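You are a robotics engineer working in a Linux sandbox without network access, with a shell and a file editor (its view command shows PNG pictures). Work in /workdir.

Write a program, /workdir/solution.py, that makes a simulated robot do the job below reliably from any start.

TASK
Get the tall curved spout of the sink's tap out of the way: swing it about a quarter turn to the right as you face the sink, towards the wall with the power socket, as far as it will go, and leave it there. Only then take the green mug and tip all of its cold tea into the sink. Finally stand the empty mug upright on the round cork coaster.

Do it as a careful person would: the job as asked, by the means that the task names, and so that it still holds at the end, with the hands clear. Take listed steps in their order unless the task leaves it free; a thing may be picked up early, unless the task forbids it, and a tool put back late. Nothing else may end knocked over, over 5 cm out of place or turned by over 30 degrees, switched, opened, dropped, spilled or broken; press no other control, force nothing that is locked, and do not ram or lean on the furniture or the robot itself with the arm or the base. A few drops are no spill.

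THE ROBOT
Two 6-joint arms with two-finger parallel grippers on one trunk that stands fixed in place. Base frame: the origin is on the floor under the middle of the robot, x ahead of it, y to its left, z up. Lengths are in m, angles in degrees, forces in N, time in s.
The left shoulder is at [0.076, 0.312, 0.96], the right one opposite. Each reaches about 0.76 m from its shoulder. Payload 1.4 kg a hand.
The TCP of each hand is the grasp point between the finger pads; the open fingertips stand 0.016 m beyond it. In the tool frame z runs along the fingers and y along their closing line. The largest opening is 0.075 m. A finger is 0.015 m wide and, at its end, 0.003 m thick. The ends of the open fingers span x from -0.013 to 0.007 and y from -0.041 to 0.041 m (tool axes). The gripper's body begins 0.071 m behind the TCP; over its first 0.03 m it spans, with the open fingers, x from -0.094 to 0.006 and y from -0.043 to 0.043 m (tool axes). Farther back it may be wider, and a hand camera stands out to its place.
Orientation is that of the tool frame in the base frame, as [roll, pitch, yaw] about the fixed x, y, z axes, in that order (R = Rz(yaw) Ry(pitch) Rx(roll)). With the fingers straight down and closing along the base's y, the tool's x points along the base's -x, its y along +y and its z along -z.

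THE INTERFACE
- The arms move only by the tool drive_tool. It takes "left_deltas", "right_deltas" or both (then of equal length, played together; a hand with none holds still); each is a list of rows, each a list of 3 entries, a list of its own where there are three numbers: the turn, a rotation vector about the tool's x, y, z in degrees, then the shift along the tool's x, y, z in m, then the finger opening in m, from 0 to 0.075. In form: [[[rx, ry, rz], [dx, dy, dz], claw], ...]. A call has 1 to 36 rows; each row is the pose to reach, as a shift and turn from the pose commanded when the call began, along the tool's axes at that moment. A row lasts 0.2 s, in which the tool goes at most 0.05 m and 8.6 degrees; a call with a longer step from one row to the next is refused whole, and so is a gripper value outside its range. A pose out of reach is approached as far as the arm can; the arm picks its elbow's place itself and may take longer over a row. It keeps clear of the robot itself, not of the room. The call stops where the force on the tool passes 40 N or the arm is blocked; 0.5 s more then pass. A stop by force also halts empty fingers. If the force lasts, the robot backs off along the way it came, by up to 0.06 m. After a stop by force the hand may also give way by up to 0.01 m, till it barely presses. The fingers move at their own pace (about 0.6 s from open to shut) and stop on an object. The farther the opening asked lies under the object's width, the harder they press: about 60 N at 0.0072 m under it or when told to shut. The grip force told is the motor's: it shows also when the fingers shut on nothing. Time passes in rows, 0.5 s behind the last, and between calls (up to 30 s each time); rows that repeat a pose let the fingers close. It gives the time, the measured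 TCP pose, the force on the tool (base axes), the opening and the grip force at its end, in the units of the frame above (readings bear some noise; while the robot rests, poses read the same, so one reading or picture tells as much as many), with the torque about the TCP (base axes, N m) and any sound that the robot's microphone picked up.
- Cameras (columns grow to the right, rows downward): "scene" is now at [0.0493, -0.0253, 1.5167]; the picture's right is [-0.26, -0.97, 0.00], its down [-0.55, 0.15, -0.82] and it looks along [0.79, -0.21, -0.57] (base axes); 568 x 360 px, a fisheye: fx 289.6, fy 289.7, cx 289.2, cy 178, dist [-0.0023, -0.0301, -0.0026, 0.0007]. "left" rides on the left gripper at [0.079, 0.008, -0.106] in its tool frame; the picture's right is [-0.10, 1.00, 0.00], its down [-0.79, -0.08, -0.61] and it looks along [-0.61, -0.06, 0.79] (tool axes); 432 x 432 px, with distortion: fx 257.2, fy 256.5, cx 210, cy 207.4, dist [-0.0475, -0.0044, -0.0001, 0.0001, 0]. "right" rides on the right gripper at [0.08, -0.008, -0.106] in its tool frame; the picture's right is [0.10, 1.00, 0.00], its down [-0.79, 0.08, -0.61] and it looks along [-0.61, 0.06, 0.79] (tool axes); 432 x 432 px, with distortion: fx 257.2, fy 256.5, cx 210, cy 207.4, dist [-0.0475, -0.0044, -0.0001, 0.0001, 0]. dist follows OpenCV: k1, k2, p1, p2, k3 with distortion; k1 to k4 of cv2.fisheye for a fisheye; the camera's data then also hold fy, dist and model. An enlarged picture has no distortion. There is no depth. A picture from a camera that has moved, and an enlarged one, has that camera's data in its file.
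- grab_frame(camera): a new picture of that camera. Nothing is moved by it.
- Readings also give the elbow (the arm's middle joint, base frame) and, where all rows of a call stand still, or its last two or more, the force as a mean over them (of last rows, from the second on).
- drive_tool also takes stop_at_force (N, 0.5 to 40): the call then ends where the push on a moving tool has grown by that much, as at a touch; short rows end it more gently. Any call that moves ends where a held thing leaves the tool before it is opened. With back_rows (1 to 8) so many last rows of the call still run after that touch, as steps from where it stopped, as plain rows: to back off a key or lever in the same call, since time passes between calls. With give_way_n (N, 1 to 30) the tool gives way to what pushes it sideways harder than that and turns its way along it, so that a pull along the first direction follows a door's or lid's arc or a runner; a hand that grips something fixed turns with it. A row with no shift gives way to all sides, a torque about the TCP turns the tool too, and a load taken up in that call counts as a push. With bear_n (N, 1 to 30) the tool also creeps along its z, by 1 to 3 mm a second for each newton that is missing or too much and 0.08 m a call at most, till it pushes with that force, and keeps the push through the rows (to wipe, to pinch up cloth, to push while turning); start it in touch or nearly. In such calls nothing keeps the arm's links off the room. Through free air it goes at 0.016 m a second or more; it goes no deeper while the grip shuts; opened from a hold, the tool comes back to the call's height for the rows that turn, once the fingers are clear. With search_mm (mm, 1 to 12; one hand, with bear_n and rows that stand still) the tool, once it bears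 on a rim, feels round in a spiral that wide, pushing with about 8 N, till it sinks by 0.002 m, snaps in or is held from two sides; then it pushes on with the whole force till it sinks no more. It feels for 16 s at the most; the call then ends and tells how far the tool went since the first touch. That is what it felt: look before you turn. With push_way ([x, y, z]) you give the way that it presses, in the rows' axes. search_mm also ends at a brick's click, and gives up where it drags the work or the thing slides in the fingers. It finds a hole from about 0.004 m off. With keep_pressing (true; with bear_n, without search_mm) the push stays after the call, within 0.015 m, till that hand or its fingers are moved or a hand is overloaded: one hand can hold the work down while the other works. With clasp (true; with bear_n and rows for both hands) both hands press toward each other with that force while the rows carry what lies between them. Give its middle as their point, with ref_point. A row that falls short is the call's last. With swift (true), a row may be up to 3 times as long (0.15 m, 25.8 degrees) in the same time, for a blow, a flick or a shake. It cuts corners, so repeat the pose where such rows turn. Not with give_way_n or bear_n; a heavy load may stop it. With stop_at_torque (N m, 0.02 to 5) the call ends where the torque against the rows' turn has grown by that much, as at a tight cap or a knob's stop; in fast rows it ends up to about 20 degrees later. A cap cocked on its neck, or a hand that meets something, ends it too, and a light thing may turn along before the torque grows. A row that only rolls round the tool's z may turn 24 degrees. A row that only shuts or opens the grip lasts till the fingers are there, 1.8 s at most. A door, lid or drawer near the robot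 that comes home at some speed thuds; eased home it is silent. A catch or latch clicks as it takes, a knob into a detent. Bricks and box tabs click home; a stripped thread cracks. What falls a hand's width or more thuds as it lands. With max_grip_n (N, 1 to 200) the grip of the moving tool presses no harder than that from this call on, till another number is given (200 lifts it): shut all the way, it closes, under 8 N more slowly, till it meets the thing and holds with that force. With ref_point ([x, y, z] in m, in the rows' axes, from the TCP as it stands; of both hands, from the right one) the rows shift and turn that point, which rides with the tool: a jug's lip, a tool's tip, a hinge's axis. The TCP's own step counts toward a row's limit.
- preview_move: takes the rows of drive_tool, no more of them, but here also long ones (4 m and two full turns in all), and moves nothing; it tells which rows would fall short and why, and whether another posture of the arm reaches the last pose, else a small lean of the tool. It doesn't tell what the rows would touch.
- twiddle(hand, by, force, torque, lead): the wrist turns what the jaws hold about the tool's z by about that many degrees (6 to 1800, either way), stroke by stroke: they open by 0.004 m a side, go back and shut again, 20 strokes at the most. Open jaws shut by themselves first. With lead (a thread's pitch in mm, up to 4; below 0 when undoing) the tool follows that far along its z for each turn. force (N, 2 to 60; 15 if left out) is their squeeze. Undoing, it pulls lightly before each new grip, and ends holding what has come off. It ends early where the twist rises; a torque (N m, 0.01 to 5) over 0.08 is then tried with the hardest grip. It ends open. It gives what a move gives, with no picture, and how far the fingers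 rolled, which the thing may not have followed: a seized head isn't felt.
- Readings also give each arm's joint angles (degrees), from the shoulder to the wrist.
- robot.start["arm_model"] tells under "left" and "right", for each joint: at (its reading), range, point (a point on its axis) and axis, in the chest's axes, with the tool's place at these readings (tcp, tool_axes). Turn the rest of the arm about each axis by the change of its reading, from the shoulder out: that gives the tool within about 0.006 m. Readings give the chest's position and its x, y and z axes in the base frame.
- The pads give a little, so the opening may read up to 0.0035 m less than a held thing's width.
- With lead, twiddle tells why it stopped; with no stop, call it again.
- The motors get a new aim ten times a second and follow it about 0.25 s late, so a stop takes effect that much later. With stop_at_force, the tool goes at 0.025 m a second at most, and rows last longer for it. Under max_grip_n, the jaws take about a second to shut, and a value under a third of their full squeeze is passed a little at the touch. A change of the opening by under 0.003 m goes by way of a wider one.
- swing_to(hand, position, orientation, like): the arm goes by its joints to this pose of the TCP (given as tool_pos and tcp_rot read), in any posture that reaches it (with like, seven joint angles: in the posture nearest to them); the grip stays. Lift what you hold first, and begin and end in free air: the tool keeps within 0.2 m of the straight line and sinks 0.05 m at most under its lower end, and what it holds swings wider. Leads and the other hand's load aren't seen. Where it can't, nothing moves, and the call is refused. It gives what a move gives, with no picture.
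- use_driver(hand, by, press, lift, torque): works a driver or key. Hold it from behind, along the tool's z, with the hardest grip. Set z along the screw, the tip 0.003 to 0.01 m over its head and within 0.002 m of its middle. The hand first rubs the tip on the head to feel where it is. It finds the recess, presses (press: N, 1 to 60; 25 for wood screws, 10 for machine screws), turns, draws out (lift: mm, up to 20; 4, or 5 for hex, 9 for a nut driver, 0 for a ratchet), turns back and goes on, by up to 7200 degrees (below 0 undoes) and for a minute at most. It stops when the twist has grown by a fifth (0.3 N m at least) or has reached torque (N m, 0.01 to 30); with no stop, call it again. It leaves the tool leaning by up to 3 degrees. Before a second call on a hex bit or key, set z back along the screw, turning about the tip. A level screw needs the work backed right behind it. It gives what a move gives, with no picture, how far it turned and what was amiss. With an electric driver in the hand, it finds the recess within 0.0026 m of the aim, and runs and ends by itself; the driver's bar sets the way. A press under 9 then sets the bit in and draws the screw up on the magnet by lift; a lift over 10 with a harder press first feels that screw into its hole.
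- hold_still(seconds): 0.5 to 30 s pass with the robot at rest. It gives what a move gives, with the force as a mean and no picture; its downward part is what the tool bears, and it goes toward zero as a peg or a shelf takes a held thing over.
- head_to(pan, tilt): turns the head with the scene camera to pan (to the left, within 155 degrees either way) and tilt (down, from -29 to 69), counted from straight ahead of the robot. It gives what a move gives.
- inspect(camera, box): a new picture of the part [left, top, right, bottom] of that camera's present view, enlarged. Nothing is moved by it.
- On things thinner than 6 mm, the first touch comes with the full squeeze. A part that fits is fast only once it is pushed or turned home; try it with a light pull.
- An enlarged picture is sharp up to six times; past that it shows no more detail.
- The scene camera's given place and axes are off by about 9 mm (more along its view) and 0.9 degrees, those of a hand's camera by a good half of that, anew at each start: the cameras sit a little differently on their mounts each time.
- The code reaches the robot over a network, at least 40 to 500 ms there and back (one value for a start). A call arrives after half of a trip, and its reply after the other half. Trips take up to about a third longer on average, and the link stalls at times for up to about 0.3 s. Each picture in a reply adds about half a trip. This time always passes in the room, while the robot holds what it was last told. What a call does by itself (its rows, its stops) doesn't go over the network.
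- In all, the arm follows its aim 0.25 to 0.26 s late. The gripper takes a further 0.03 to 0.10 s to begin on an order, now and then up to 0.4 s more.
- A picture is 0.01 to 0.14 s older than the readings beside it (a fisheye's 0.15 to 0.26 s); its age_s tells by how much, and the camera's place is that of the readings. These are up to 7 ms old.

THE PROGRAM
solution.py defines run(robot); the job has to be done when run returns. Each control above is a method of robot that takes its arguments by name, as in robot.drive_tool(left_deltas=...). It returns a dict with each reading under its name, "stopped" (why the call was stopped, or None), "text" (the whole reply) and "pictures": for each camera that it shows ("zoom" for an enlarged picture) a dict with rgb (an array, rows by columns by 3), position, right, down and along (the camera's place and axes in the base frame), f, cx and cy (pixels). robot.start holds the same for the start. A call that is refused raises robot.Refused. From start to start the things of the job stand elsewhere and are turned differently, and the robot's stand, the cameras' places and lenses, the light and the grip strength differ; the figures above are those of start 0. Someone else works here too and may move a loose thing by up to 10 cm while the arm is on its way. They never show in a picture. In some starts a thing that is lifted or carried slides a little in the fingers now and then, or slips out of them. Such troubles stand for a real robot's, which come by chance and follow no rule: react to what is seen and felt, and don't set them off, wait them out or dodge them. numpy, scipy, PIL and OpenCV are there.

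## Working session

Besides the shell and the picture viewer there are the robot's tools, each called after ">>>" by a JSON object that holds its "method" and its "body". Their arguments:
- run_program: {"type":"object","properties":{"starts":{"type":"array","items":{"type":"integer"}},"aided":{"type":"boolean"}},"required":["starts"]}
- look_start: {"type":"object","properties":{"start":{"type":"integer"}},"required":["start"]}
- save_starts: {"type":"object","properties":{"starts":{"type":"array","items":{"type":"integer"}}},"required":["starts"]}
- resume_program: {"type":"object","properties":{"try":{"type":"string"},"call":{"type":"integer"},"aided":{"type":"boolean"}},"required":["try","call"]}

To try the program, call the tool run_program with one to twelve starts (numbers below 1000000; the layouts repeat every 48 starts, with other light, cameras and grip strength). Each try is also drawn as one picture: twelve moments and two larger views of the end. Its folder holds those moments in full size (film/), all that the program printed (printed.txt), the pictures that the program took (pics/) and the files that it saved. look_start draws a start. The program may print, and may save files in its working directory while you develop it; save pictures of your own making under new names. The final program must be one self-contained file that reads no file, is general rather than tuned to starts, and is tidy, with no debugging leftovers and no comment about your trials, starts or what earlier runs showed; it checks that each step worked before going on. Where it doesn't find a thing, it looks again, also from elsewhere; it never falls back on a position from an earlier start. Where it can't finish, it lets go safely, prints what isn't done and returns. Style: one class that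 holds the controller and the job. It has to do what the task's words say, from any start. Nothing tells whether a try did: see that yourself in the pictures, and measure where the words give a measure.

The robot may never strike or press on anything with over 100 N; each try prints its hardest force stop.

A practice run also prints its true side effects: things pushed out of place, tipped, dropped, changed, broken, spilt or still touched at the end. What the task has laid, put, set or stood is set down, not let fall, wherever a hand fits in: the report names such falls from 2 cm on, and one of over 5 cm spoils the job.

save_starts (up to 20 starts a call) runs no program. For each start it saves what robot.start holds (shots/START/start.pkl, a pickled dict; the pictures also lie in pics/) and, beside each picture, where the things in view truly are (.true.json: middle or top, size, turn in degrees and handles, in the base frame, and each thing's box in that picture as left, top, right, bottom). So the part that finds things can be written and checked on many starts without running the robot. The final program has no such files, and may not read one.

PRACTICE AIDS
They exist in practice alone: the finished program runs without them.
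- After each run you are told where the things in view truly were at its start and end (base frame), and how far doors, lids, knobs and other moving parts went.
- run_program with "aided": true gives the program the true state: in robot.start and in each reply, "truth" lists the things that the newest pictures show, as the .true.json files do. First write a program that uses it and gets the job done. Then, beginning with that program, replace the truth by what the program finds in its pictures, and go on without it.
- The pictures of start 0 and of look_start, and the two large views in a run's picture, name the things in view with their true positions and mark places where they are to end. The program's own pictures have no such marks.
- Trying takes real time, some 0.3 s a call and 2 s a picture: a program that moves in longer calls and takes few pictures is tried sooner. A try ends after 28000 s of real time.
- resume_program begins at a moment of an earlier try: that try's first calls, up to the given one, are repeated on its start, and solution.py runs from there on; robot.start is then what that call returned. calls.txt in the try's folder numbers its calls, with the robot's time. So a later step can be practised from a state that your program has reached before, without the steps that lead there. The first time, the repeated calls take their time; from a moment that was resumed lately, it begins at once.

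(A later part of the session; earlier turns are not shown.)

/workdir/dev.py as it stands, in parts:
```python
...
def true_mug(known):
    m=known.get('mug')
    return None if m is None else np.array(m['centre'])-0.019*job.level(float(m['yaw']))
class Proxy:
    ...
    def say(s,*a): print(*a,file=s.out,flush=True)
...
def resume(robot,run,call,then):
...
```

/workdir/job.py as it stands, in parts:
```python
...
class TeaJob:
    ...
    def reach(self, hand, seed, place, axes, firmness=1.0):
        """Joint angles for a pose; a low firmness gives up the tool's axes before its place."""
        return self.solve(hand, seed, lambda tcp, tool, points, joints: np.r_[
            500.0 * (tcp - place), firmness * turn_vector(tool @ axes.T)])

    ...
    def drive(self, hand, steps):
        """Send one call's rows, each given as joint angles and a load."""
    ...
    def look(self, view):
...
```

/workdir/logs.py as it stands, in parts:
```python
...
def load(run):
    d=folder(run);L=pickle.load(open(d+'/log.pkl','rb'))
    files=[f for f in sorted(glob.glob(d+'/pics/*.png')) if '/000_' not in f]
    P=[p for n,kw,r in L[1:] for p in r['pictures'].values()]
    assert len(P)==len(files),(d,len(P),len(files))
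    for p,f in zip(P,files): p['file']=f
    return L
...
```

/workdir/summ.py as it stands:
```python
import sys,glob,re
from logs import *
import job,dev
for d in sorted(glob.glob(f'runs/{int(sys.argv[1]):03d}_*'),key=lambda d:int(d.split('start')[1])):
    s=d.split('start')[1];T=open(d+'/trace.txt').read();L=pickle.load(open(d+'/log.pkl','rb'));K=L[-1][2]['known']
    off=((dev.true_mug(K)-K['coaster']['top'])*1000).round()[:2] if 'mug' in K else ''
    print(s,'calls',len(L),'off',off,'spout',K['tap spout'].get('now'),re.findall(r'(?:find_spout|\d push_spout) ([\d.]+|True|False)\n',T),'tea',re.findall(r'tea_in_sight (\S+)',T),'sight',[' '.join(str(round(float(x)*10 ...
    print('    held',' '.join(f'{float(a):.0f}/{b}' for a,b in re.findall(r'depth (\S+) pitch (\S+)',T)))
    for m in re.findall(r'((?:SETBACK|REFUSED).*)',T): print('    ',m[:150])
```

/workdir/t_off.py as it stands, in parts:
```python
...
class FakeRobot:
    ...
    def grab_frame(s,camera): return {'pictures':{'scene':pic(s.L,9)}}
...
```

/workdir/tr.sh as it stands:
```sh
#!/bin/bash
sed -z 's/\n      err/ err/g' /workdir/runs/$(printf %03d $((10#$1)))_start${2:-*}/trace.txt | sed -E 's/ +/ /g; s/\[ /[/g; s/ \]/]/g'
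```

>>> {"method": "run_program", "body": {"starts": [70,11,18,19,23,24,27,28,29,30,60,68], "aided": true}}

```text
start 70: the program ran to its end; ended at 154 s after 81 calls; force stops 1, the hardest at 40 N; side effects: none; picture: runs/024_start70/film.png
truly, at the start (base frame, m): tap spout middle [0.811, -0.037, 1.182], turned to -30.0 degrees (shut 0.0, open 60.0); mug middle [0.418, 0.243, 0.957], turned -97.0 degrees; sink bowl middle [0.644, -0.076, 0.752], turned -90.0 degrees; coaster top [0.676, 0.307, 0.916], turned 77.0 degrees; sponge middle [0.448, 0.48, 0.926]; kitchen scale middle [0.528, 0.68, 0.919], turned -90.0 degrees; tap lever middle [0.878, -0.135, 0.982], turned to -0.0 degrees (shut 0.0, open 40.0); mug middle [0.488, -0.64, 0.957], turned -120.0 degrees; top service counter drawer middle [0.575, 0.593, 0.779], slid to 0.0 (shut 0.0, open 0.475)
truly, at the end (base frame, m): tap spout middle [0.839, -0.143, 1.182], turned to 60.0 degrees (shut 0.0, open 60.0); mug middle [0.677, 0.296, 0.963], turned -64.0 degrees; sink bowl middle [0.644, -0.076, 0.752], turned -90.0 degrees; coaster top [0.676, 0.307, 0.916], turned 77.0 degrees; sponge middle [0.448, 0.48, 0.926]; mug middle [0.488, -0.64, 0.957], turned -120.0 degrees; kitchen scale middle [0.528, 0.68, 0.919], turned -90.0 degrees; teapot lid middle [0.507, -0.844, 1.039], turned -100.0 degrees; teapot middle [0.508, -0.84, 0.969], turned -100.0 degrees
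truly, parts that move: tap spout turns from 0 (shut) to 60 (open) degrees: -30 at the start, -30 to 60 on the way, 60 at the end; tap lever turns from 0 (shut) to 40 (open) degrees: -0 at the start, -0 to -0 on the way, -0 at the end; top service counter drawer slides from 0 (shut) to 475 (open) mm: 0 at the start, 0 to 0 on the way, 0 at the end; kitchen scale tare button slides from 0 (shut) to 2 (open) mm: -0 at the start, -0 to -0 on the way, -0 at the end

start 11: the program ran to its end; ended at 150 s after 81 calls; force stops 0; side effects: none; picture: runs/024_start11/film.png
truly, at the start (base frame, m): tap spout middle [0.811, -0.037, 1.182], turned to -30.0 degrees (shut 0.0, open 60.0); mug middle [0.38, 0.318, 0.957], turned -159.0 degrees; sink bowl middle [0.644, -0.076, 0.752], turned -90.0 degrees; coaster top [0.566, 0.289, 0.916], turned 137.0 degrees; sponge middle [0.448, 0.48, 0.926]; kitchen scale middle [0.528, 0.68, 0.919], turned -90.0 degrees; coaster middle [0.566, 0.289, 0.913], turned 137.0 degrees; tumbler middle [0.628, 0.54, 0.956], turned -90.0 degrees; tap lever middle [0.878, -0.135, 0.982], turned to -0.0 degrees (shut 0.0, open 40.0); mug middle [0.488, -0.64, 0.957], turned -120.0 degrees; top service counter drawer middle [0.575, 0.593, 0.779], slid to 0.0 (shut 0.0, open 0.475)
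truly, at the end (base frame, m): tap spout middle [0.839, -0.143, 1.182], turned to 60.0 degrees (shut 0.0, open 60.0); mug middle [0.548, 0.289, 0.963], turned -177.0 degrees; sink bowl middle [0.644, -0.076, 0.752], turned -90.0 degrees; coaster top [0.566, 0.289, 0.916], turned 137.0 degrees; sponge middle [0.448, 0.48, 0.926]; mug middle [0.488, -0.64, 0.957], turned -120.0 degrees; kitchen scale middle [0.528, 0.68, 0.919], turned -90.0 degrees; teapot lid middle [0.507, -0.844, 1.039], turned -100.0 degrees; tumbler middle [0.628, 0.54, 0.956], turned -90.0 degrees; teapot middle [0.508, -0.84, 0.969], turned -100.0 degrees
truly, parts that move: tap spout turns from 0 (shut) to 60 (open) degrees: -30 at the start, -30 to 60 on the way, 60 at the end; tap lever turns from 0 (shut) to 40 (open) degrees: -0 at the start, -0 to -0 on the way, -0 at the end; top service counter drawer slides from 0 (shut) to 475 (open) mm: 0 at the start, 0 to 0 on the way, 0 at the end; kitchen scale tare button slides from 0 (shut) to 2 (open) mm: -0 at the start, -0 to -0 on the way, -0 at the end

start 18: the program ran to its end; ended at 140 s after 70 calls; force stops 0; side effects: none; picture: runs/024_start18/film.png
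truly, at the start (base frame, m): tap spout middle [0.811, -0.137, 1.182], turned to -30.0 degrees (shut 0.0, open 60.0); mug middle [0.417, 0.196, 0.957], turned 54.0 degrees; sink bowl middle [0.644, -0.176, 0.752], turned -90.0 degrees; coaster top [0.665, 0.204, 0.916], turned -80.0 degrees; kitchen scale tare button middle [0.442, 0.525, 0.929], slid to -0.0 (shut 0.0, open 0.002); sponge middle [0.448, 0.38, 0.926]; kitchen scale middle [0.528, 0.58, 0.919], turned -90.0 degrees; tap lever middle [0.878, -0.235, 0.982], turned to -0.0 degrees (shut 0.0, open 40.0); tumbler middle [0.628, 0.404, 0.956], turned -90.0 degrees; top service counter drawer middle [0.575, 0.493, 0.779], slid to 0.0 (shut 0.0, open 0.475); mug middle [0.488, -0.74, 0.957], turned -120.0 degrees
truly, at the end (base frame, m): tap spout middle [0.839, -0.243, 1.182], turned to 60.0 degrees (shut 0.0, open 60.0); mug middle [0.681, 0.216, 0.963], turned 39.0 degrees; sink bowl middle [0.644, -0.176, 0.752], turned -90.0 degrees; coaster top [0.666, 0.204, 0.916], turned -80.0 degrees; sponge middle [0.448, 0.38, 0.926]; kitchen scale middle [0.528, 0.58, 0.919], turned -90.0 degrees; mug middle [0.488, -0.74, 0.957], turned -120.0 degrees
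truly, parts that move: tap spout turns from 0 (shut) to 60 (open) degrees: -30 at the start, -30 to 60 on the way, 60 at the end; kitchen scale tare button slides from 0 (shut) to 2 (open) mm: -0 at the start, -0 to -0 on the way, -0 at the end; tap lever turns from 0 (shut) to 40 (open) degrees: -0 at the start, -0 to -0 on the way, -0 at the end; top service counter drawer slides from 0 (shut) to 475 (open) mm: 0 at the start, 0 to 0 on the way, 0 at the end; second service counter drawer slides from 0 (shut) to 475 (open) mm: 0 at the start, 0 to 0 on the way, 0 at the end; spray bottle trigger turns from 0 (shut) to 20 (open) degrees: -0 at the start, -0 to -0 on the way, -0 at the end

start 19: the program ran to its end; ended at 152 s after 70 calls; force stops 0; side effects: none; picture: runs/024_start19/film.png
truly, at the start (base frame, m): tap spout middle [0.811, -0.137, 1.182], turned to -30.0 degrees (shut 0.0, open 60.0); mug middle [0.387, 0.232, 0.957], turned 87.0 degrees; sink bowl middle [0.644, -0.176, 0.752], turned -90.0 degrees; coaster top [0.549, 0.236, 0.916], turned 122.0 degrees; kitchen scale tare button middle [0.442, 0.525, 0.929], slid to -0.0 (shut 0.0, open 0.002); sponge middle [0.448, 0.38, 0.926]; kitchen scale middle [0.528, 0.58, 0.919], turned -90.0 degrees; tap lever middle [0.878, -0.235, 0.982], turned to -0.0 degrees (shut 0.0, open 40.0); coaster middle [0.549, 0.236, 0.913], turned 122.0 degrees; tumbler middle [0.628, 0.394, 0.956], turned -90.0 degrees; top service counter drawer middle [0.575, 0.493, 0.779], slid to 0.0 (shut 0.0, open 0.475); mug middle [0.488, -0.74, 0.957], turned -120.0 degrees
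truly, at the end (base frame, m): tap spout middle [0.839, -0.243, 1.182], turned to 60.0 degrees (shut 0.0, open 60.0); mug middle [0.561, 0.245, 0.963], turned 36.0 degrees; sink bowl middle [0.644, -0.176, 0.752], turned -90.0 degrees; sponge middle [0.448, 0.38, 0.926]; kitchen scale middle [0.528, 0.58, 0.919], turned -90.0 degrees; mug middle [0.488, -0.74, 0.957], turned -120.0 degrees
truly, parts that move: tap spout turns from 0 (shut) to 60 (open) degrees: -30 at the start, -30 to 60 on the way, 60 at the end; kitchen scale tare button slides from 0 (shut) to 2 (open) mm: -0 at the start, -0 to -0 on the way, -0 at the end; tap lever turns from 0 (shut) to 40 (open) degrees: -0 at the start, -0 to -0 on the way, -0 at the end; top service counter drawer slides from 0 (shut) to 475 (open) mm: 0 at the start, 0 to 0 on the way, 0 at the end; second service counter drawer slides from 0 (shut) to 475 (open) mm: 0 at the start, 0 to 0 on the way, 0 at the end

start 23: the program ran to its end; ended at 153 s after 80 calls; force stops 0; side effects: none; picture: runs/024_start23/film.png
truly, at the start (base frame, m): tap spout middle [0.811, -0.037, 1.182], turned to -30.0 degrees (shut 0.0, open 60.0); mug middle [0.372, 0.303, 0.957], turned 71.0 degrees; sink bowl middle [0.644, -0.076, 0.752], turned -90.0 degrees; coaster top [0.642, 0.335, 0.916], turned -144.0 degrees; sponge middle [0.448, 0.48, 0.926]; tumbler middle [0.597, 0.47, 0.956], turned -90.0 degrees; kitchen scale middle [0.528, 0.68, 0.919], turned -90.0 degrees; tap lever middle [0.878, -0.135, 0.982], turned to -0.0 degrees (shut 0.0, open 40.0); mug middle [0.488, -0.64, 0.957], turned -120.0 degrees; coaster middle [0.642, 0.335, 0.913], turned -144.0 degrees; top service counter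 drawer middle [0.575, 0.593, 0.779], slid to 0.0 (shut 0.0, open 0.475)
truly, at the end (base frame, m): tap spout middle [0.839, -0.143, 1.182], turned to 60.0 degrees (shut 0.0, open 60.0); mug middle [0.659, 0.345, 0.963], turned 42.0 degrees; sink bowl middle [0.644, -0.076, 0.752], turned -90.0 degrees; coaster top [0.642, 0.335, 0.916], turned -144.0 degrees; sponge middle [0.448, 0.48, 0.926]; mug middle [0.488, -0.64, 0.957], turned -120.0 degrees; kitchen scale middle [0.528, 0.68, 0.919], turned -90.0 degrees; tumbler middle [0.597, 0.47, 0.956], turned -90.0 degrees; teapot lid middle [0.507, -0.844, 1.039], turned -100.0 degrees; teapot middle [0.508, -0.84, 0.969], turned -100.0 degrees
truly, parts that move: tap spout turns from 0 (shut) to 60 (open) degrees: -30 at the start, -30 to 60 on the way, 60 at the end; tap lever turns from 0 (shut) to 40 (open) degrees: -0 at the start, -0 to -0 on the way, -0 at the end; top service counter drawer slides from 0 (shut) to 475 (open) mm: 0 at the start, 0 to 0 on the way, 0 at the end; kitchen scale tare button slides from 0 (shut) to 2 (open) mm: -0 at the start, -0 to -0 on the way, -0 at the end; second service counter drawer slides from 0 (shut) to 475 (open) mm: 0 at the start, 0 to 0 on the way, 0 at the end; spray bottle trigger turns from 0 (shut) to 20 (open) degrees: -0 at the start, -0 to -0 on the way, -0 at the end

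start 24: the program ran to its end; ended at 134 s after 76 calls; force stops 0; side effects: none; picture: runs/024_start24/film.png
truly, at the start (base frame, m): tap spout middle [0.811, -0.087, 1.182], turned to -30.0 degrees (shut 0.0, open 60.0); mug middle [0.382, 0.244, 0.957], turned -3.0 degrees; sink bowl middle [0.644, -0.126, 0.752], turned -90.0 degrees; coaster top [0.53, 0.214, 0.916], turned -128.0 degrees; sponge middle [0.448, 0.43, 0.926]; kitchen scale middle [0.528, 0.63, 0.919], turned -90.0 degrees; tumbler middle [0.597, 0.42, 0.956], turned -90.0 degrees; mug middle [0.488, -0.69, 0.957], turned -120.0 degrees; coaster middle [0.53, 0.214, 0.913], turned -128.0 degrees; tap lever middle [0.878, -0.185, 0.982], turned to -0.0 degrees (shut 0.0, open 40.0); top service counter drawer middle [0.575, 0.543, 0.779], slid to 0.0 (shut 0.0, open 0.475)
truly, at the end (base frame, m): tap spout middle [0.839, -0.193, 1.182], turned to 60.0 degrees (shut 0.0, open 60.0); mug middle [0.543, 0.206, 0.963], turned -14.0 degrees; sink bowl middle [0.644, -0.126, 0.752], turned -90.0 degrees; sponge middle [0.448, 0.43, 0.926]; mug middle [0.488, -0.69, 0.957], turned -120.0 degrees; kitchen scale middle [0.528, 0.63, 0.919], turned -90.0 degrees; tumbler middle [0.597, 0.42, 0.956], turned -90.0 degrees
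truly, parts that move: tap spout turns from 0 (shut) to 60 (open) degrees: -30 at the start, -30 to 60 on the way, 60 at the end; tap lever turns from 0 (shut) to 40 (open) degrees: -0 at the start, -0 to -0 on the way, -0 at the end; top service counter drawer slides from 0 (shut) to 475 (open) mm: 0 at the start, 0 to 0 on the way, 0 at the end; kitchen scale tare button slides from 0 (shut) to 2 (open) mm: -0 at the start, -0 to -0 on the way, -0 at the end

start 27: the program ran to its end; ended at 140 s after 70 calls; force stops 0; side effects: none; picture: runs/024_start27/film.png
truly, at the start (base frame, m): tap spout middle [0.811, -0.137, 1.182], turned to -30.0 degrees (shut 0.0, open 60.0); mug middle [0.398, 0.175, 0.957], turned 60.0 degrees; sink bowl middle [0.644, -0.176, 0.752], turned -90.0 degrees; coaster top [0.611, 0.194, 0.916], turned -110.0 degrees; kitchen scale tare button middle [0.442, 0.525, 0.929], slid to -0.0 (shut 0.0, open 0.002); sponge middle [0.448, 0.38, 0.926]; kitchen scale middle [0.528, 0.58, 0.919], turned -90.0 degrees; tap lever middle [0.878, -0.235, 0.982], turned to -0.0 degrees (shut 0.0, open 40.0); tumbler middle [0.628, 0.434, 0.956], turned -90.0 degrees; top service counter drawer middle [0.575, 0.493, 0.779], slid to 0.0 (shut 0.0, open 0.475); mug middle [0.488, -0.74, 0.957], turned -120.0 degrees
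truly, at the end (base frame, m): tap spout middle [0.839, -0.243, 1.182], turned to 60.0 degrees (shut 0.0, open 60.0); mug middle [0.625, 0.203, 0.963], turned 37.0 degrees; sink bowl middle [0.644, -0.176, 0.752], turned -90.0 degrees; sponge middle [0.448, 0.38, 0.926]; kitchen scale middle [0.528, 0.58, 0.919], turned -90.0 degrees; mug middle [0.488, -0.74, 0.957], turned -120.0 degrees; tumbler middle [0.628, 0.434, 0.956], turned -90.0 degrees
truly, parts that move: tap spout turns from 0 (shut) to 60 (open) degrees: -30 at the start, -30 to 60 on the way, 60 at the end; kitchen scale tare button slides from 0 (shut) to 2 (open) mm: -0 at the start, -0 to -0 on the way, -0 at the end; tap lever turns from 0 (shut) to 40 (open) degrees: -0 at the start, -0 to -0 on the way, -0 at the end; top service counter drawer slides from 0 (shut) to 475 (open) mm: 0 at the start, 0 to 0 on the way, 0 at the end; second service counter drawer slides from 0 (shut) to 475 (open) mm: 0 at the start, 0 to 0 on the way, 0 at the end

start 28: the program ran to its end; ended at 130 s after 73 calls; force stops 0; side effects: none; picture: runs/024_start28/film.png
truly, at the start (base frame, m): tap spout middle [0.811, -0.037, 1.182], turned to -30.0 degrees (shut 0.0, open 60.0); mug middle [0.507, 0.288, 0.957], turned -22.0 degrees; sink bowl middle [0.644, -0.076, 0.752], turned -90.0 degrees; coaster top [0.666, 0.299, 0.916], turned -160.0 degrees; sponge middle [0.448, 0.48, 0.926]; kitchen scale middle [0.528, 0.68, 0.919], turned -90.0 degrees; tap lever middle [0.878, -0.135, 0.982], turned to -0.0 degrees (shut 0.0, open 40.0); tumbler middle [0.651, 0.47, 0.956], turned -90.0 degrees; mug middle [0.488, -0.64, 0.957], turned -120.0 degrees; top service counter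 drawer middle [0.575, 0.593, 0.779], slid to 0.0 (shut 0.0, open 0.475)
truly, at the end (base frame, m): tap spout middle [0.839, -0.143, 1.182], turned to 60.0 degrees (shut 0.0, open 60.0); mug middle [0.686, 0.31, 0.963], turned 8.0 degrees; sink bowl middle [0.644, -0.076, 0.752], turned -90.0 degrees; coaster top [0.666, 0.299, 0.916], turned -160.0 degrees; sponge middle [0.448, 0.48, 0.926]; mug middle [0.488, -0.64, 0.957], turned -120.0 degrees; kitchen scale middle [0.528, 0.68, 0.919], turned -90.0 degrees; teapot lid middle [0.507, -0.844, 1.039], turned -100.0 degrees; teapot middle [0.508, -0.84, 0.969], turned -100.0 degrees
truly, parts that move: tap spout turns from 0 (shut) to 60 (open) degrees: -30 at the start, -30 to 60 on the way, 60 at the end; tap lever turns from 0 (shut) to 40 (open) degrees: -0 at the start, -0 to -0 on the way, -0 at the end; top service counter drawer slides from 0 (shut) to 475 (open) mm: 0 at the start, 0 to 0 on the way, 0 at the end; kitchen scale tare button slides from 0 (shut) to 2 (open) mm: -0 at the start, -0 to -0 on the way, -0 at the end; second service counter drawer slides from 0 (shut) to 475 (open) mm: 0 at the start, 0 to 0 on the way, 0 at the end

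start 29: the program ran to its end; ended at 173 s after 81 calls; force stops 0; side effects: none; picture: runs/024_start29/film.png
truly, at the start (base frame, m): tap spout middle [0.811, -0.037, 1.182], turned to -30.0 degrees (shut 0.0, open 60.0); mug middle [0.385, 0.262, 0.957], turned 36.0 degrees; sink bowl middle [0.644, -0.076, 0.752], turned -90.0 degrees; coaster top [0.527, 0.324, 0.916], turned -6.0 degrees; sponge middle [0.448, 0.48, 0.926]; coaster middle [0.527, 0.324, 0.913], turned -6.0 degrees; kitchen scale middle [0.528, 0.68, 0.919], turned -90.0 degrees; tumbler middle [0.628, 0.445, 0.956], turned -90.0 degrees; tap lever middle [0.878, -0.135, 0.982], turned to -0.0 degrees (shut 0.0, open 40.0); mug middle [0.488, -0.64, 0.957], turned -120.0 degrees; top service counter drawer middle [0.575, 0.593, 0.779], slid to 0.0 (shut 0.0, open 0.475)
truly, at the end (base frame, m): tap spout middle [0.839, -0.143, 1.182], turned to 60.0 degrees (shut 0.0, open 60.0); mug middle [0.541, 0.338, 0.963], turned 40.0 degrees; sink bowl middle [0.644, -0.076, 0.752], turned -90.0 degrees; coaster top [0.527, 0.323, 0.916], turned -5.0 degrees; sponge middle [0.448, 0.48, 0.926]; mug middle [0.488, -0.64, 0.957], turned -120.0 degrees; kitchen scale middle [0.528, 0.68, 0.919], turned -90.0 degrees; coaster middle [0.527, 0.323, 0.913], turned -5.0 degrees; teapot lid middle [0.507, -0.844, 1.039], turned -100.0 degrees; tumbler middle [0.628, 0.445, 0.956], turned -90.0 degrees; teapot middle [0.508, -0.84, 0.969], turned -100.0 degrees
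truly, parts that move: tap spout turns from 0 (shut) to 60 (open) degrees: -30 at the start, -30 to 60 on the way, 60 at the end; tap lever turns from 0 (shut) to 40 (open) degrees: -0 at the start, -0 to -0 on the way, -0 at the end; top service counter drawer slides from 0 (shut) to 475 (open) mm: 0 at the start, 0 to 0 on the way, 0 at the end; kitchen scale tare button slides from 0 (shut) to 2 (open) mm: -0 at the start, -0 to -0 on the way, -0 at the end; second service counter drawer slides from 0 (shut) to 475 (open) mm: 0 at the start, 0 to 0 on the way, 0 at the end

start 30: the program ran to its end; ended at 146 s after 74 calls; force stops 0; side effects: none; picture: runs/024_start30/film.png
truly, at the start (base frame, m): tap spout middle [0.811, -0.137, 1.182], turned to -30.0 degrees (shut 0.0, open 60.0); mug middle [0.443, 0.205, 0.957], turned -23.0 degrees; sink bowl middle [0.644, -0.176, 0.752], turned -90.0 degrees; coaster top [0.648, 0.191, 0.916], turned 82.0 degrees; kitchen scale tare button middle [0.442, 0.525, 0.929], slid to -0.0 (shut 0.0, open 0.002); sponge middle [0.448, 0.38, 0.926]; kitchen scale middle [0.528, 0.58, 0.919], turned -90.0 degrees; tap lever middle [0.878, -0.235, 0.982], turned to -0.0 degrees (shut 0.0, open 40.0); top service counter drawer middle [0.575, 0.493, 0.779], slid to 0.0 (shut 0.0, open 0.475); mug middle [0.488, -0.74, 0.957], turned -120.0 degrees; tumbler middle [0.664, 0.37, 0.956], turned -90.0 degrees
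truly, at the end (base frame, m): tap spout middle [0.839, -0.243, 1.182], turned to 60.0 degrees (shut 0.0, open 60.0); mug middle [0.667, 0.19, 0.963], turned -15.0 degrees; sink bowl middle [0.644, -0.176, 0.752], turned -90.0 degrees; coaster top [0.648, 0.191, 0.916], turned 82.0 degrees; sponge middle [0.448, 0.38, 0.926]; kitchen scale middle [0.528, 0.58, 0.919], turned -90.0 degrees; mug middle [0.488, -0.74, 0.957], turned -120.0 degrees
truly, parts that move: tap spout turns from 0 (shut) to 60 (open) degrees: -30 at the start, -30 to 60 on the way, 60 at the end; kitchen scale tare button slides from 0 (shut) to 2 (open) mm: -0 at the start, -0 to -0 on the way, -0 at the end; tap lever turns from 0 (shut) to 40 (open) degrees: -0 at the start, -0 to -0 on the way, -0 at the end; top service counter drawer slides from 0 (shut) to 475 (open) mm: 0 at the start, 0 to 0 on the way, 0 at the end; second service counter drawer slides from 0 (shut) to 475 (open) mm: 0 at the start, 0 to 0 on the way, 0 at the end

start 60: the program ran to its end; ended at 167 s after 85 calls; force stops 0; side effects: none; picture: runs/024_start60/film.png
truly, at the start (base frame, m): tap spout middle [0.861, 0.013, 1.182], turned to -30.0 degrees (shut 0.0, open 60.0); mug middle [0.476, 0.401, 0.957], turned -162.0 degrees; sink bowl middle [0.695, -0.026, 0.752], turned -90.0 degrees; coaster top [0.713, 0.297, 0.916], turned -147.0 degrees; sponge middle [0.498, 0.53, 0.926]; mug middle [0.538, -0.59, 0.957], turned -120.0 degrees; coaster middle [0.713, 0.297, 0.913], turned -147.0 degrees
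truly, at the end (base frame, m): tap spout middle [0.889, -0.093, 1.182], turned to 60.0 degrees (shut 0.0, open 60.0); mug middle [0.693, 0.287, 0.963], turned -147.0 degrees; sink bowl middle [0.695, -0.026, 0.752], turned -90.0 degrees; coaster top [0.713, 0.297, 0.916], turned -147.0 degrees; sponge middle [0.498, 0.53, 0.926]; mug middle [0.538, -0.59, 0.957], turned -120.0 degrees; teapot lid middle [0.557, -0.794, 1.039], turned -100.0 degrees; teapot middle [0.558, -0.79, 0.969], turned -100.0 degrees
truly, parts that move: tap spout turns from 0 (shut) to 60 (open) degrees: -30 at the start, -30 to 60 on the way, 60 at the end; kitchen scale tare button slides from 0 (shut) to 2 (open) mm: -0 at the start, -0 to -0 on the way, -0 at the end; tap lever turns from 0 (shut) to 40 (open) degrees: -0 at the start, -0 to -0 on the way, -0 at the end; top service counter drawer slides from 0 (shut) to 475 (open) mm: 0 at the start, 0 to 0 on the way, 0 at the end; second service counter drawer slides from 0 (shut) to 475 (open) mm: 0 at the start, 0 to 0 on the way, 0 at the end

start 68: the program ran to its end; ended at 338 s after 196 calls; force stops 0; side effects: none; picture: runs/024_start68/film.png
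truly, at the start (base frame, m): tap spout middle [0.861, 0.013, 1.182], turned to -30.0 degrees (shut 0.0, open 60.0); mug middle [0.497, 0.406, 0.957], turned -177.0 degrees; sink bowl middle [0.695, -0.026, 0.752], turned -90.0 degrees; coaster top [0.774, 0.36, 0.916], turned 91.0 degrees; sponge middle [0.498, 0.53, 0.926]; mug middle [0.538, -0.59, 0.957], turned -120.0 degrees
truly, at the end (base frame, m): tap spout middle [0.889, -0.093, 1.182], turned to 60.0 degrees (shut 0.0, open 60.0); mug middle [0.776, 0.348, 0.963], turned -101.0 degrees; sink bowl middle [0.695, -0.026, 0.752], turned -90.0 degrees; coaster top [0.774, 0.36, 0.916], turned 91.0 degrees; sponge middle [0.498, 0.53, 0.926]; mug middle [0.538, -0.59, 0.957], turned -120.0 degrees; teapot lid middle [0.557, -0.794, 1.039], turned -100.0 degrees; kitchen scale middle [0.578, 0.73, 0.919], turned -90.0 degrees; teapot middle [0.558, -0.79, 0.969], turned -100.0 degrees
truly, parts that move: tap spout turns from 0 (shut) to 60 (open) degrees: -30 at the start, -30 to 60 on the way, 60 at the end; kitchen scale tare button slides from 0 (shut) to 2 (open) mm: -0 at the start, -0 to -0 on the way, -0 at the end; tap lever turns from 0 (shut) to 40 (open) degrees: -0 at the start, -0 to -0 on the way, -0 at the end; top service counter drawer slides from 0 (shut) to 475 (open) mm: 0 at the start, 0 to 0 on the way, 0 at the end; second service counter drawer slides from 0 (shut) to 475 (open) mm: 0 at the start, 0 to 0 on the way, 0 at the end; spray bottle trigger turns from 0 (shut) to 20 (open) degrees: -0 at the start, -0 to -0 on the way, -0 at the end
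```

```bash
cd /workdir && python3 summ.py 24 | grep -v 'not to be seen'
```

```text
11 calls 82 off [1. 1.] spout 60.0 ['151.5', 'False', '178.5', 'True', '240.0'] tea ['0.0'] sight ['-4 11', '4 3']
    held 21/44 22/46 22/46 21/46 24/47 21/46 22/47
18 calls 71 off [0. 0.] spout 60.0 ['150.0', 'True', '240.0'] tea ['0.0'] sight ['-13 4', '7 3']
    held 19/42 20/42 20/43 19/43 20/44 19/43 20/44
19 calls 71 off [-4. -2.] spout 60.0 ['150.0', 'True', '240.0'] tea ['0.0'] sight ['-6 -2', '2 1']
    held 24/45 24/47 24/52 23/55 23/59 21/61 20/61
23 calls 81 off [ 3. -3.] spout 60.0 ['151.5', 'False', '178.5', 'True', '240.0'] tea ['0.0'] sight ['6 -1', '8 1']
    held 21/44 21/44 22/47 22/46 26/47 22/46 22/47
24 calls 77 off [-6. -2.] spout 60.0 ['150.0', 'True', '241.5'] tea ['0.0'] sight ['-1 11', '8 5', '-1 0']
    held 22/46 23/48 23/50 24/51 25/51 24/51 24/51
27 calls 71 off [-2. -2.] spout 60.0 ['150.0', 'True', '241.5'] tea ['0.0'] sight ['-4 3', '5 0']
    held 21/45 21/46 22/47 21/47 23/51 20/50 22/52
28 calls 74 off [1. 8.] spout 60.0 ['150.0', 'True', '241.5'] tea ['0.0'] sight ['-17 -12', '6 2']
    held 21/45 21/46 21/49 20/51 22/54 18/57 19/58
29 calls 82 off [-1.  3.] spout 60.0 ['151.5', 'False', '178.5', 'True', '243.0'] tea ['0.0'] sight ['10 3', '3 5']
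    held 20/46 20/48 20/57 20/57 22/58 19/62 18/62
30 calls 75 off [1. 4.] spout 60.0 ['150.0', 'True', '240.0'] tea ['0.0'] sight ['-21 4', '5 5']
    held 25/47 26/48 26/52 25/51 27/52 25/51 26/53
60 calls 86 off [-4.  0.] spout 60.0 ['148.5', 'False', '178.5', 'False', '240.0'] tea ['0.0'] sight ['5 -9', '1 2']
    held 20/39 20/41 19/48 16/56 18/58 16/58 15/61
68 calls 197 off [6. 7.] spout 60.0 ['148.5', 'False', '175.5', 'True', '183.0', 'False', '238.5'] tea ['0.0'] sight ['-2 -4', '-3 4', '7 3']
    held 14/37 15/39 13/48 12/48 8/51 17/36 19/40 15/35 16/38 15/45 15/45 17/49 13/55 14/55 14/55 16/36 16/37 13/35 15/40 14/49 15/49
     SETBACK the left arm stopped in row 36 (left hand): the arm was blocked; the commanded pose is now the measured one
     SETBACK the mug is not in the fingers
     SETBACK held as it is, the mug cannot be stood on the coaster
     SETBACK the mug is not in the fingers
70 calls 82 off [-7.  6.] spout 60.0 ['151.5', '172.5', 'True', '240.0'] tea ['0.0'] sight ['-18 1', '0 4']
    held 21/44 22/46 22/47 21/46 23/57 20/59 21/60
     SETBACK the right arm stopped in row 13 (right hand): the force on the tool passed its limit at 40 N (the readings are from after the stop); the comma
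```

```bash
cd /workdir && ./tr.sh 24 68 | grep -v -e match_coaster -e 'park<' -e find_hand_mount| sed -E 's/stopped in row/STOP/; s/; the commanded pose is now the measured one//; s/<swing_spout//' | cut -c1-170 | sed -n '1,140p'
```

```text
 10 find_sink [0.708 -0.019 0.91]
 12 find_spout 148.5
13 push_spout l [0.787 0.137 1.169] w 0.2 q [12 65 32 -32 87 0] -30.0 err [-5 3 16]
14 push_spout l [0.78 0.083 1.141] w 0.2 q [17 66 32 -31 89 0] -29.6 err [5 5 -13]
15 push_spout l [0.772 0.059 1.143] w 0.2 q [19 66 32 -30 90 0] -21.9 err [6 7 -11]
16 push_spout l [0.761 0.032 1.148] w 0.2 q [21 66 31 -31 90 0] -13.5 err [3 5 -6]
17 push_spout l [0.752 0.012 1.158] w 0.2 q [23 66 30 -31 90 0] -7.2 err [2 8 5]
18 push_spout l [0.741 0.022 1.157] w 0.2 q [22 59 44 -38 89 0] -7.0 err [1 -3 0]
19 push_spout l [0.616 0.089 1.151] w 0.2 q [20 24 104 -62 87 1] -7.0 err [4 -3 -7]
 21 push_spout False
 23 find_spout 175.5
24 push_spout r [0.723 0.045 1.16] w 0.0 q [28 66 31 -31 94 0] -7.0 err [-4 1 7]
25 push_spout r [0.739 0.006 1.159] w 0.0 q [24 64 34 -32 88 1] -5.3 err [-16 35 3]
26 push_spout r [0.741 0.002 1.159] w 0.0 q [22 64 33 -30 83 3] -4.7 err [-34 84 2]
27 push_spout r [0.728 0.002 1.146] w 0.0 q [23 57 48 -36 84 3] 2.3 err [4 0 -12]
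28 push_spout r [0.595 -0.057 1.152] w 0.0 q [22 22 106 -60 83 3] 2.3 err [3 2 -7]
 30 push_spout True
 32 find_spout 183.0
33 push_spout r [0.729 0.023 1.172] w 0.0 q [27 63 33 -32 94 0] 2.3 err [-4 1 8]
34 push_spout r [0.757 -0.04 1.168] w 0.0 q [20 64 33 -32 90 0] 13.3 err [-4 9 2]
35 push_spout r [0.774 -0.089 1.171] w 0.0 q [16 65 30 -30 90 0] 28.3 err [-3 6 6]
36 push_spout r [0.787 -0.132 1.169] w 0.0 q [13 66 28 -31 90 0] 40.6 err [-4 6 7]
37 push_spout r [0.795 -0.162 1.165] w 0.0 q [10 67 29 -31 89 0] 49.9 err [-5 11 8]
38 push_spout r [0.799 -0.18 1.163] w 0.0 q [9 67 29 -31 88 0] 55.8 err [-5 18 6]
39 push_spout r [0.805 -0.218 1.16] w 0.0 q [6 67 29 -31 88 0] 60.0 err [-1 3 3]
40 push_spout r [0.807 -0.243 1.161] w 0.0 q [4 67 28 -31 88 0] 60.0 err [-2 2 5]
41 push_spout r [0.808 -0.268 1.16] w 0.0 q [2 67 29 -31 88 0] 60.0 err [-1 2 3]
42 push_spout r [0.809 -0.29 1.162] w 0.0 q [0 67 28 -31 88 0] 60.0 err [-2 4 6]
43 push_spout r [0.797 -0.285 1.15] w 0.0 q [1 60 45 -38 88 0] 60.0 err [4 -3 -12]
44 push_spout r [0.652 -0.279 1.155] w 0.0 q [2 24 105 -63 89 0] 60.0 err [4 -1 -6]
 46 push_spout False
 48 find_spout 238.5
 50 fit [0.528 0.411 1.006] lean[-0. 0.] h0 m0.87
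 50 fit [0.527 0.411 1.006] lean[-0. 0.] h-177 m0.87
 50 find_mug [0.527 0.411 1.006] lean[-0. 0.] h-177 foot [0.528 0.411 0.911] true [0.516 0.407 0.957] -177.0
53 pick_up l [0.489 0.431 1.059] w 40.2 q [-15 1 100 24 97 5] [0.516 0.407 0.957] 0 err [0 1 3]
 54 fit [0.527 0.411 1.006] lean[-0. -0.] h-177 m0.87
 56 fit [0.515 0.409 1.02] lean[-3. -0.] h-177 m0.65
57 close_in<pick_up l [0.505 0.44 1.046] w 40.2 q [-16 6 98 22 97 5] [0.516 0.407 0.957] 0 err [-4 -2 -1]
 58 fit [0.513 0.411 1.019] lean[-3. -1.] h-177 m0.64
59 close_in<pick_up l [0.508 0.444 1.005] w 40.2 q [-16 5 110 6 96 4] [0.516 0.407 0.957] 0 err [1 -1 1]
 60 fit [0.509 0.411 1.019] lean[-4. -1.] h-177 m0.84
61 set_fingers<pick_up l [0.508 0.444 1.005] w 12.0 q [-16 5 110 6 96 4] [0.522 0.406 0.958] 1 err [1 -1 1]
 held ahead -11 left -31 depth 14.2 pitch 37 side 0
 62 fit [0.512 0.41 1.02] lean[-7. -1.] h-177 m0.89
 held ahead -8 left -33 depth 15.2 pitch 39 side 1
63 pick_up l [0.505 0.445 1.038] w 7.2 q [-16 5 102 17 96 4] [0.529 0.41 0.984] 10 err [-2 0 -14]
 64 fit [0.515 0.41 1.05] lean[-14. -5.] h-177 m0.68
 held ahead -2 left -35 depth 12.7 pitch 48 side 1
65 carry<pour l [0.616 0.288 1.046] w 7.2 q [0 42 40 57 85 -8] [0.608 0.255 1.] 4 err [-1 3 3]
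 66 fit [0.608 0.252 1.058] lean[-0. -1.] h150 m0.71
 held ahead -1 left -36 depth 12.5 pitch 48 side 1
67 tip<pour l [0.668 0.092 1.026] w 5.9 q [21 35 90 -22 84 -85] [0.7 0.095 0.962] 71 STOP 36 (left hand): the arm was blocked 
SETBACK the left arm STOP 36 (left hand): the arm was blocked
 68 fit [0.652 0.09 0.994] lean[-54. -12.] h97 m0.44
 held ahead 1 left -35 depth 7.5 pitch 51 side 1
69 tip<let_go l [0.61 0.284 1.062] w 5.8 q [2 36 46 52 91 0] [0.62 0.246 1.008] 11 err [1 -1 14]
70 carry<let_go l [0.524 0.446 1.04] w 5.7 q [-20 18 78 40 82 -8] [0.542 0.404 0.986] 11 err [2 0 5]
71 carry<lower<let_go l [0.527 0.446 1.013] w 5.7 q [-19 18 84 34 82 -8] [0.545 0.405 0.959] 11 err [5 1 8]
72 lower<let_go l [0.527 0.446 1.012] w 5.7 q [-19 18 85 33 82 -7] [0.545 0.406 0.959] 11 err [5 0 7]
73 set_fingers<release<let_go l [0.529 0.445 1.014] w 27.5 q [-19 18 84 33 82 -7] [0.552 0.409 0.957] 0 err [7 0 9]
74 release<let_go l [0.522 0.444 1.086] w 27.5 q [-20 18 68 49 81 -7] [0.552 0.409 0.957] 0 err [0 -2 14]
75 release<let_go l [0.494 0.441 1.141] w 27.5 q [-21 18 54 63 80 -8] [0.552 0.409 0.957] 0 err [-6 -1 8]
 79 fit [0.563 0.412 1.006] lean[0. -0.] h0 m0.91
 79 fit [0.563 0.411 1.007] lean[-0. -0.] h-165 m0.91
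 79 find_mug [0.563 0.411 1.007] lean[-0. -0.] h-165 foot [0.563 0.411 0.912] true [0.552 0.409 0.957] -165.0
82 pick_up l [0.523 0.432 1.06] w 39.6 q [-14 8 93 24 97 5] [0.552 0.409 0.957] 0 err [-1 1 3]
 83 fit [0.563 0.411 1.007] lean[-0. -0.] h-165 m0.91
 85 fit [0.554 0.411 1.018] lean[-2. -0.] h-165 m0.66
86 close_in<pick_up l [0.545 0.441 1.046] w 39.6 q [-14 14 89 23 97 5] [0.552 0.409 0.957] 0 err [-3 -3 0]
 87 fit [0.552 0.413 1.018] lean[-3. -0.] h-165 m0.63
88 close_in<pick_up l [0.548 0.446 1.002] w 39.6 q [-15 14 101 8 96 5] [0.552 0.409 0.957] 0 err [1 -1 -1]
 89 fit [0.548 0.413 1.019] lean[-4. -1.] h-165 m0.70
90 set_fingers<pick_up l [0.548 0.446 1.003] w 11.6 q [-15 14 101 8 96 4] [0.56 0.408 0.958] 4 err [2 -1 0]
 held ahead -11 left -31 depth 16.8 pitch 36 side -1
 91 fit [0.552 0.412 1.021] lean[-8. -2.] h-165 m0.68
 held ahead -7 left -33 depth 18.8 pitch 40 side 0
92 pick_up l [0.552 0.449 1.065] w 0.1 q [-15 12 91 17 96 4] [0.569 0.452 0.957] 0 err [6 2 14]
SETBACK the mug is not in the fingers
93 set_fingers<release<let_go l [0.548 0.447 1.058] w 27.8 q [-15 12 91 18 96 4] [0.569 0.452 0.957] 0 err [2 0 7]
94 release<let_go l [0.546 0.446 1.071] w 27.8 q [-15 12 88 22 96 4] [0.569 0.452 0.957] 0 err [0 0 0]
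95 release<let_go l [0.506 0.432 1.122] w 27.8 q [-15 6 83 35 96 5] [0.569 0.452 0.957] 0 err [2 2 -9]
 99 fit [0.582 0.455 1.005] lean[-0. -0.] h0 m0.97
 99 fit [0.581 0.455 1.005] lean[-0. -0.] h-141 m0.97
 99 find_mug [0.581 0.455 1.005] lean[-0. -0.] h-141 foot [0.582 0.455 0.91] true [0.569 0.452 0.957] -142.0
102 pick_up l [0.542 0.473 1.055] w 40.0 q [-18 16 84 26 97 5] [0.569 0.452 0.957] 0 err [0 1 0]
 103 fit [0.581 0.454 1.005] lean[0. -0.] h-141 m0.96
 105 fit [0.572 0.455 1.019] lean[-2. -1.] h-141 m0.60
106 close_in<pick_up l [0.561 0.485 1.048] w 40.0 q [-19 20 80 25 96 5] [0.569 0.452 0.957] 0 err [-3 -3 2]
 107 fit [0.569 0.458 1.018] lean[-3. -1.] h-141 m0.56
108 close_in<pick_up l [0.563 0.49 0.999] w 40.0 q [-19 20 93 9 96 5] [0.569 0.452 0.957] 0 err [1 -1 -4]
 109 fit [0.567 0.457 1.02] lean[-2. -1.] h-141 m0.88
110 close_in<pick_up l [0.562 0.49 1.004] w 40.0 q [-19 19 93 9 96 5] [0.569 0.452 0.957] 0 err [3 0 -4]
 111 fit [0.566 0.457 1.02] lean[-3. -1.] h-141 m0.77
112 set_fingers<pick_up l [0.561 0.49 1.005] w 11.9 q [-19 19 93 10 96 5] [0.575 0.453 0.958] 2 err [3 -1 -4]
 held ahead -9 left -32 depth 15.0 pitch 35 side -0
 113 fit [0.57 0.457 1.021] lean[-6. -2.] h-141 m0.85
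 held ahead -5 left -33 depth 16.3 pitch 38 side 0
114 pick_up l [0.557 0.49 1.047] w 8.8 q [-20 18 84 21 96 4] [0.576 0.456 0.995] 7 err [-1 -1 -10]
 115 fit [0.568 0.456 1.061] lean[-10. -6.] h-141 m0.85
 held ahead -2 left -35 depth 15.2 pitch 45 side -1
116 carry<pour l [0.612 0.288 1.047] w 8.8 q [0 34 54 46 85 -5] [0.604 0.257 1.003] 4 err [-3 4 4]
 117 fit [0.605 0.253 1.062] lean[-1. -0.] h-175 m0.88
 held ahead -3 left -35 depth 15.2 pitch 45 side -1
118 tip<pour l [0.672 0.09 1.069] w 8.7 q [21 34 90 -29 84 -86] [0.706 0.103 1.001] 81 err [3 1 -17]
119 tip<pour l [0.624 0.073 1.126] w 8.0 q [24 37 102 -70 83 -114] [0.684 0.087 1.089] 120 err [2 3 3]
 121 fit [0.626 0.079 1.089] lean[-47. -11.] h100 m0.81
 held ahead -2 left -34 depth 17.3 pitch 49 side -1
122 tip<pour l [0.694 0.1 1.08] w 7.4 q [20 41 57 14 84 -71] [0.708 0.1 1.007] 58 err [-3 -2 7]
 123 fit [0.667 0.092 1.047] lean[-47. -16.] h115 m0.05
 123 tea_in_sight 0.0
124 tip<pour l [0.623 0.282 1.042] w 7.1 q [1 46 33 60 85 -6] [0.618 0.246 0.994] 3 err [2 -1 2]
 125 fit [0.618 0.245 1.055] lean[-6. 1.] h-176 m0.88
 held ahead 1 left -37 depth 12.9 pitch 55 side -0
126 carry<stand_on_coaster l [0.721 0.389 1.056] w 7.1 q [-6 52 34 29 102 17] [0.753 0.355 1.006] 27 err [-3 -2 10]
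 127 fit [0.729 0.356 1.074] lean[-29. -4.] h-138 m0.85
 held ahead 1 left -36 depth 13.5 pitch 55 side -0
 128 fit [0.738 0.353 1.057] lean[-26. -4.] h-138 m0.82
 128 sight_coaster [-0.002 -0.004 0.] droop 0.013
SETBACK held as it is, the mug cannot be stood on the coaster
 129 fit [0.728 0.356 1.074] lean[-30. -4.] h-137 m0.83
 held ahead 1 left -36 depth 13.6 pitch 55 side -0
130 tip<let_go l [0.591 0.283 1.038] w 7.0 q [4 44 34 68 101 16] [0.598 0.249 0.989] 2 err [2 0 -5]
131 carry<let_go l [0.567 0.487 1.035] w 7.0 q [-20 45 34 65 91 1] [0.581 0.448 0.986] 1 err [1 -1 6]
132 carry<lower<let_go l [0.577 0.492 1.007] w 7.0 q [-21 46 38 60 85 -9] [0.585 0.45 0.959] 1 err [3 2 7]
133 lower<let_go l [0.575 0.491 1.006] w 6.6 q [-21 46 39 60 84 -9] [0.584 0.45 0.959] 2 err [1 1 5]
134 set_fingers<release<let_go l [0.575 0.491 1.] w 27.9 q [-21 46 39 60 84 -9] [0.583 0.45 0.957] 0 err [1 1 0]
135 release<let_go l [0.576 0.49 1.068] w 27.9 q [-21 42 34 62 84 -8] [0.583 0.45 0.957] 0 err [2 0 -6]
136 release<let_go l [0.505 0.476 1.129] w 27.9 q [-23 31 36 73 84 -9] [0.583 0.45 0.957] 0 err [4 0 -5]
 140 fit [0.596 0.454 1.004] lean[-0. -0.] h0 m0.97
 140 fit [0.597 0.454 1.003] lean[-0. -0.] h-138 m0.97
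 140 find_mug [0.597 0.454 1.003] lean[-0. -0.] h-138 foot [0.597 0.454 0.908] true [0.583 0.45 0.957] -137.0
143 pick_up l [0.557 0.472 1.055] w 39.9 q [-17 19 80 26 97 5] [0.583 0.45 0.957] 0 err [0 1 2]
 144 fit [0.597 0.454 1.004] lean[0. -0.] h-138 m0.94
 146 fit [0.585 0.453 1.019] lean[-2. -0.] h-138 m0.62
147 close_in<pick_up l [0.575 0.483 1.049] w 39.9 q [-18 23 76 26 97 5] [0.583 0.45 0.957] 0 err [-1 -2 2]
 148 fit [0.582 0.455 1.018] lean[-3. -1.] h-138 m0.57
149 close_in<pick_up l [0.576 0.487 1.] w 39.9 q [-18 22 90 10 96 5] [0.583 0.45 0.957] 0 err [1 -1 -4]
 150 fit [0.579 0.454 1.02] lean[-3. -1.] h-138 m0.90
151 close_in<pick_up l [0.574 0.488 1.005] w 39.9 q [-19 22 90 10 96 5] [0.583 0.45 0.957] 0 err [3 0 -4]
```

```bash
cd /workdir && ./tr.sh 24 68 | grep -v -e match_coaster -e 'park<' -e find_hand_mount -e ' fit ' -e close_in -e release| sed -E 's/stopped in row/STOP/; s/; the commanded pose is now the measured one//; s/<swing_spout//' | cut -c1-170 | tail -26; python3 - <<'E'
import pickle,glob,numpy as np
for d in sorted(glob.glob('/workdir/runs/02[124]_*')):
    L=pickle.load(open(d+'/log.pkl','rb'))
    print(d[-11:].split('/')[-1],[round(r['left_grasp_force']) for n,kw,r in L if n=='drive_tool' and r['who'].startswith(('set_fingers<pick','carry<pour'))],end='; ')
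E
```

```text
132 carry<lower<let_go l [0.577 0.492 1.007] w 7.0 q [-21 46 38 60 85 -9] [0.585 0.45 0.959] 1 err [3 2 7]
133 lower<let_go l [0.575 0.491 1.006] w 6.6 q [-21 46 39 60 84 -9] [0.584 0.45 0.959] 2 err [1 1 5]
 140 find_mug [0.597 0.454 1.003] lean[-0. -0.] h-138 foot [0.597 0.454 0.908] true [0.583 0.45 0.957] -137.0
143 pick_up l [0.557 0.472 1.055] w 39.9 q [-17 19 80 26 97 5] [0.583 0.45 0.957] 0 err [0 1 2]
153 set_fingers<pick_up l [0.573 0.488 1.004] w 12.1 q [-19 22 90 10 96 5] [0.585 0.45 0.958] 1 err [3 -1 -4]
 held ahead -8 left -33 depth 16.0 pitch 36 side -1
 held ahead -7 left -33 depth 16.4 pitch 37 side -0
155 pick_up l [0.577 0.49 1.076] w 0.1 q [-19 20 80 19 96 4] [0.592 0.5 0.957] 0 err [7 2 20]
SETBACK the mug is not in the fingers
 162 find_mug [0.607 0.505 1.002] lean[-0. -0.] h-120 foot [0.607 0.505 0.907] true [0.592 0.5 0.957] -119.0
165 pick_up l [0.565 0.52 1.048] w 39.7 q [-22 25 73 28 97 5] [0.592 0.5 0.957] 0 err [-1 1 -5]
175 set_fingers<pick_up l [0.583 0.54 1.006] w 11.7 q [-23 28 81 13 96 4] [0.603 0.503 0.959] 5 err [2 -1 -5]
 held ahead -8 left -32 depth 13.4 pitch 35 side -0
 held ahead 0 left -33 depth 14.9 pitch 40 side 1
177 pick_up l [0.581 0.54 1.056] w 7.6 q [-23 28 70 24 96 4] [0.608 0.509 1.004] 13 err [0 -1 -4]
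 held ahead 2 left -34 depth 14.5 pitch 49 side -0
179 carry<stand_on_coaster l [0.729 0.393 1.061] w 7.6 q [-6 52 35 26 101 12] [0.754 0.362 1.012] 23 err [-3 3 10]
 held ahead 3 left -36 depth 14.6 pitch 49 side -1
 181 sight_coaster [-0.003 0.004 0.] droop 0.016
182 carry<stand_on_coaster l [0.732 0.392 1.048] w 7.6 q [-6 54 34 26 101 13] [0.757 0.36 1.] 22 err [-3 4 11]
183 carry<lower<stand_on_coaster l [0.735 0.392 1.023] w 7.6 q [-6 56 34 26 101 13] [0.758 0.36 0.975] 20 err [-3 3 14]
184 lower<stand_on_coaster l [0.737 0.392 1.015] w 7.6 q [-6 56 35 24 101 14] [0.761 0.36 0.969] 20 err [-1 3 6]
 185 sight_coaster [0.007 0.003 0.] droop 0.017
186 set_fingers<stand_on_coaster l [0.737 0.391 1.016] w 18.7 q [-6 56 35 24 101 14] [0.762 0.358 0.968] 19 err [0 3 6]
187 stand_on_coaster l [0.768 0.397 1.024] w 18.7 q [-6 60 35 12 101 13] [0.78 0.367 0.963] 0 err [-3 5 15]
 194 find_mug [0.797 0.373 1.006] lean[-0. -1.] h-102 foot [0.798 0.374 0.911] true [0.78 0.367 0.963] -101.0
021_start1 [59, 59, 59, 59]; 21_start105 [52, 52]; 021_start2 [57, 57]; 021_start3 [50, 50]; 021_start4 [52, 52]; 021_start54 [51, 51]; 021_start57 [52, 52]; 021_start70 [60, 60]; 021_start79 [51, 51]; 021_start9 [52, 52]; 022_start1 [59, 59, 58, 59, 59]; 022_start10 [51, 51, 51, 51, 51]; 022_start11 [57, 57, 57, 57, 57, 56]; 022_start13 [51, 51, 51, 51, 51, 51]; 022_start15 [52, 52, 52, 52]; 022_start17 [59, 59, 59, 59, 58]; 022_start5 [51, 50, 51, 51, 51]; 022_start7 [50, 50, 50, 50, 50]; 022_start70 [60, 26, 60, 60, 60, 60]; 022_start8 [57, 58, 57, 57, 57, 57]; 024_start11 [57, 58]; 024_start18 [59, 59]; 024_start19 [55, 56]; 024_start23 [60, 60]; 024_start24 [52, 52]; 024_start27 [59, 58]; 024_start28 [51, 51]; 024_start29 [59, 59]; 024_start30 [58, 58]; 024_start60 [55, 55]; 024_start68 [51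, 51, 51, 51, 51, 51, 51]; 024_start70 [60, 60]; 
```

```bash
cd /workdir && cat > solution.py <<'E'
import sys; sys.path.insert(0,'/workdir')
import dev,job,numpy as np
def then(J,px):
    J.look((0,40))
    tcp,tool=J.sent['left']
    for k in range(1,9):
        q=J.reach('left',J.aim['left'],tcp+0.006*k*job.UP,tool)
        J.drive('left',[(q,0.4*k)])
        px.say(k,J.state['left_contact_force'],J.state['left_grasp_force'])
        px.grab_frame(camera='left')
        px.say('    true',dev.true_mug(px.known),px.known['mug'].get('tilt'))
def run(robot): dev.resume(robot,'24:68',154,then)
E
```

```text
(no output)
```

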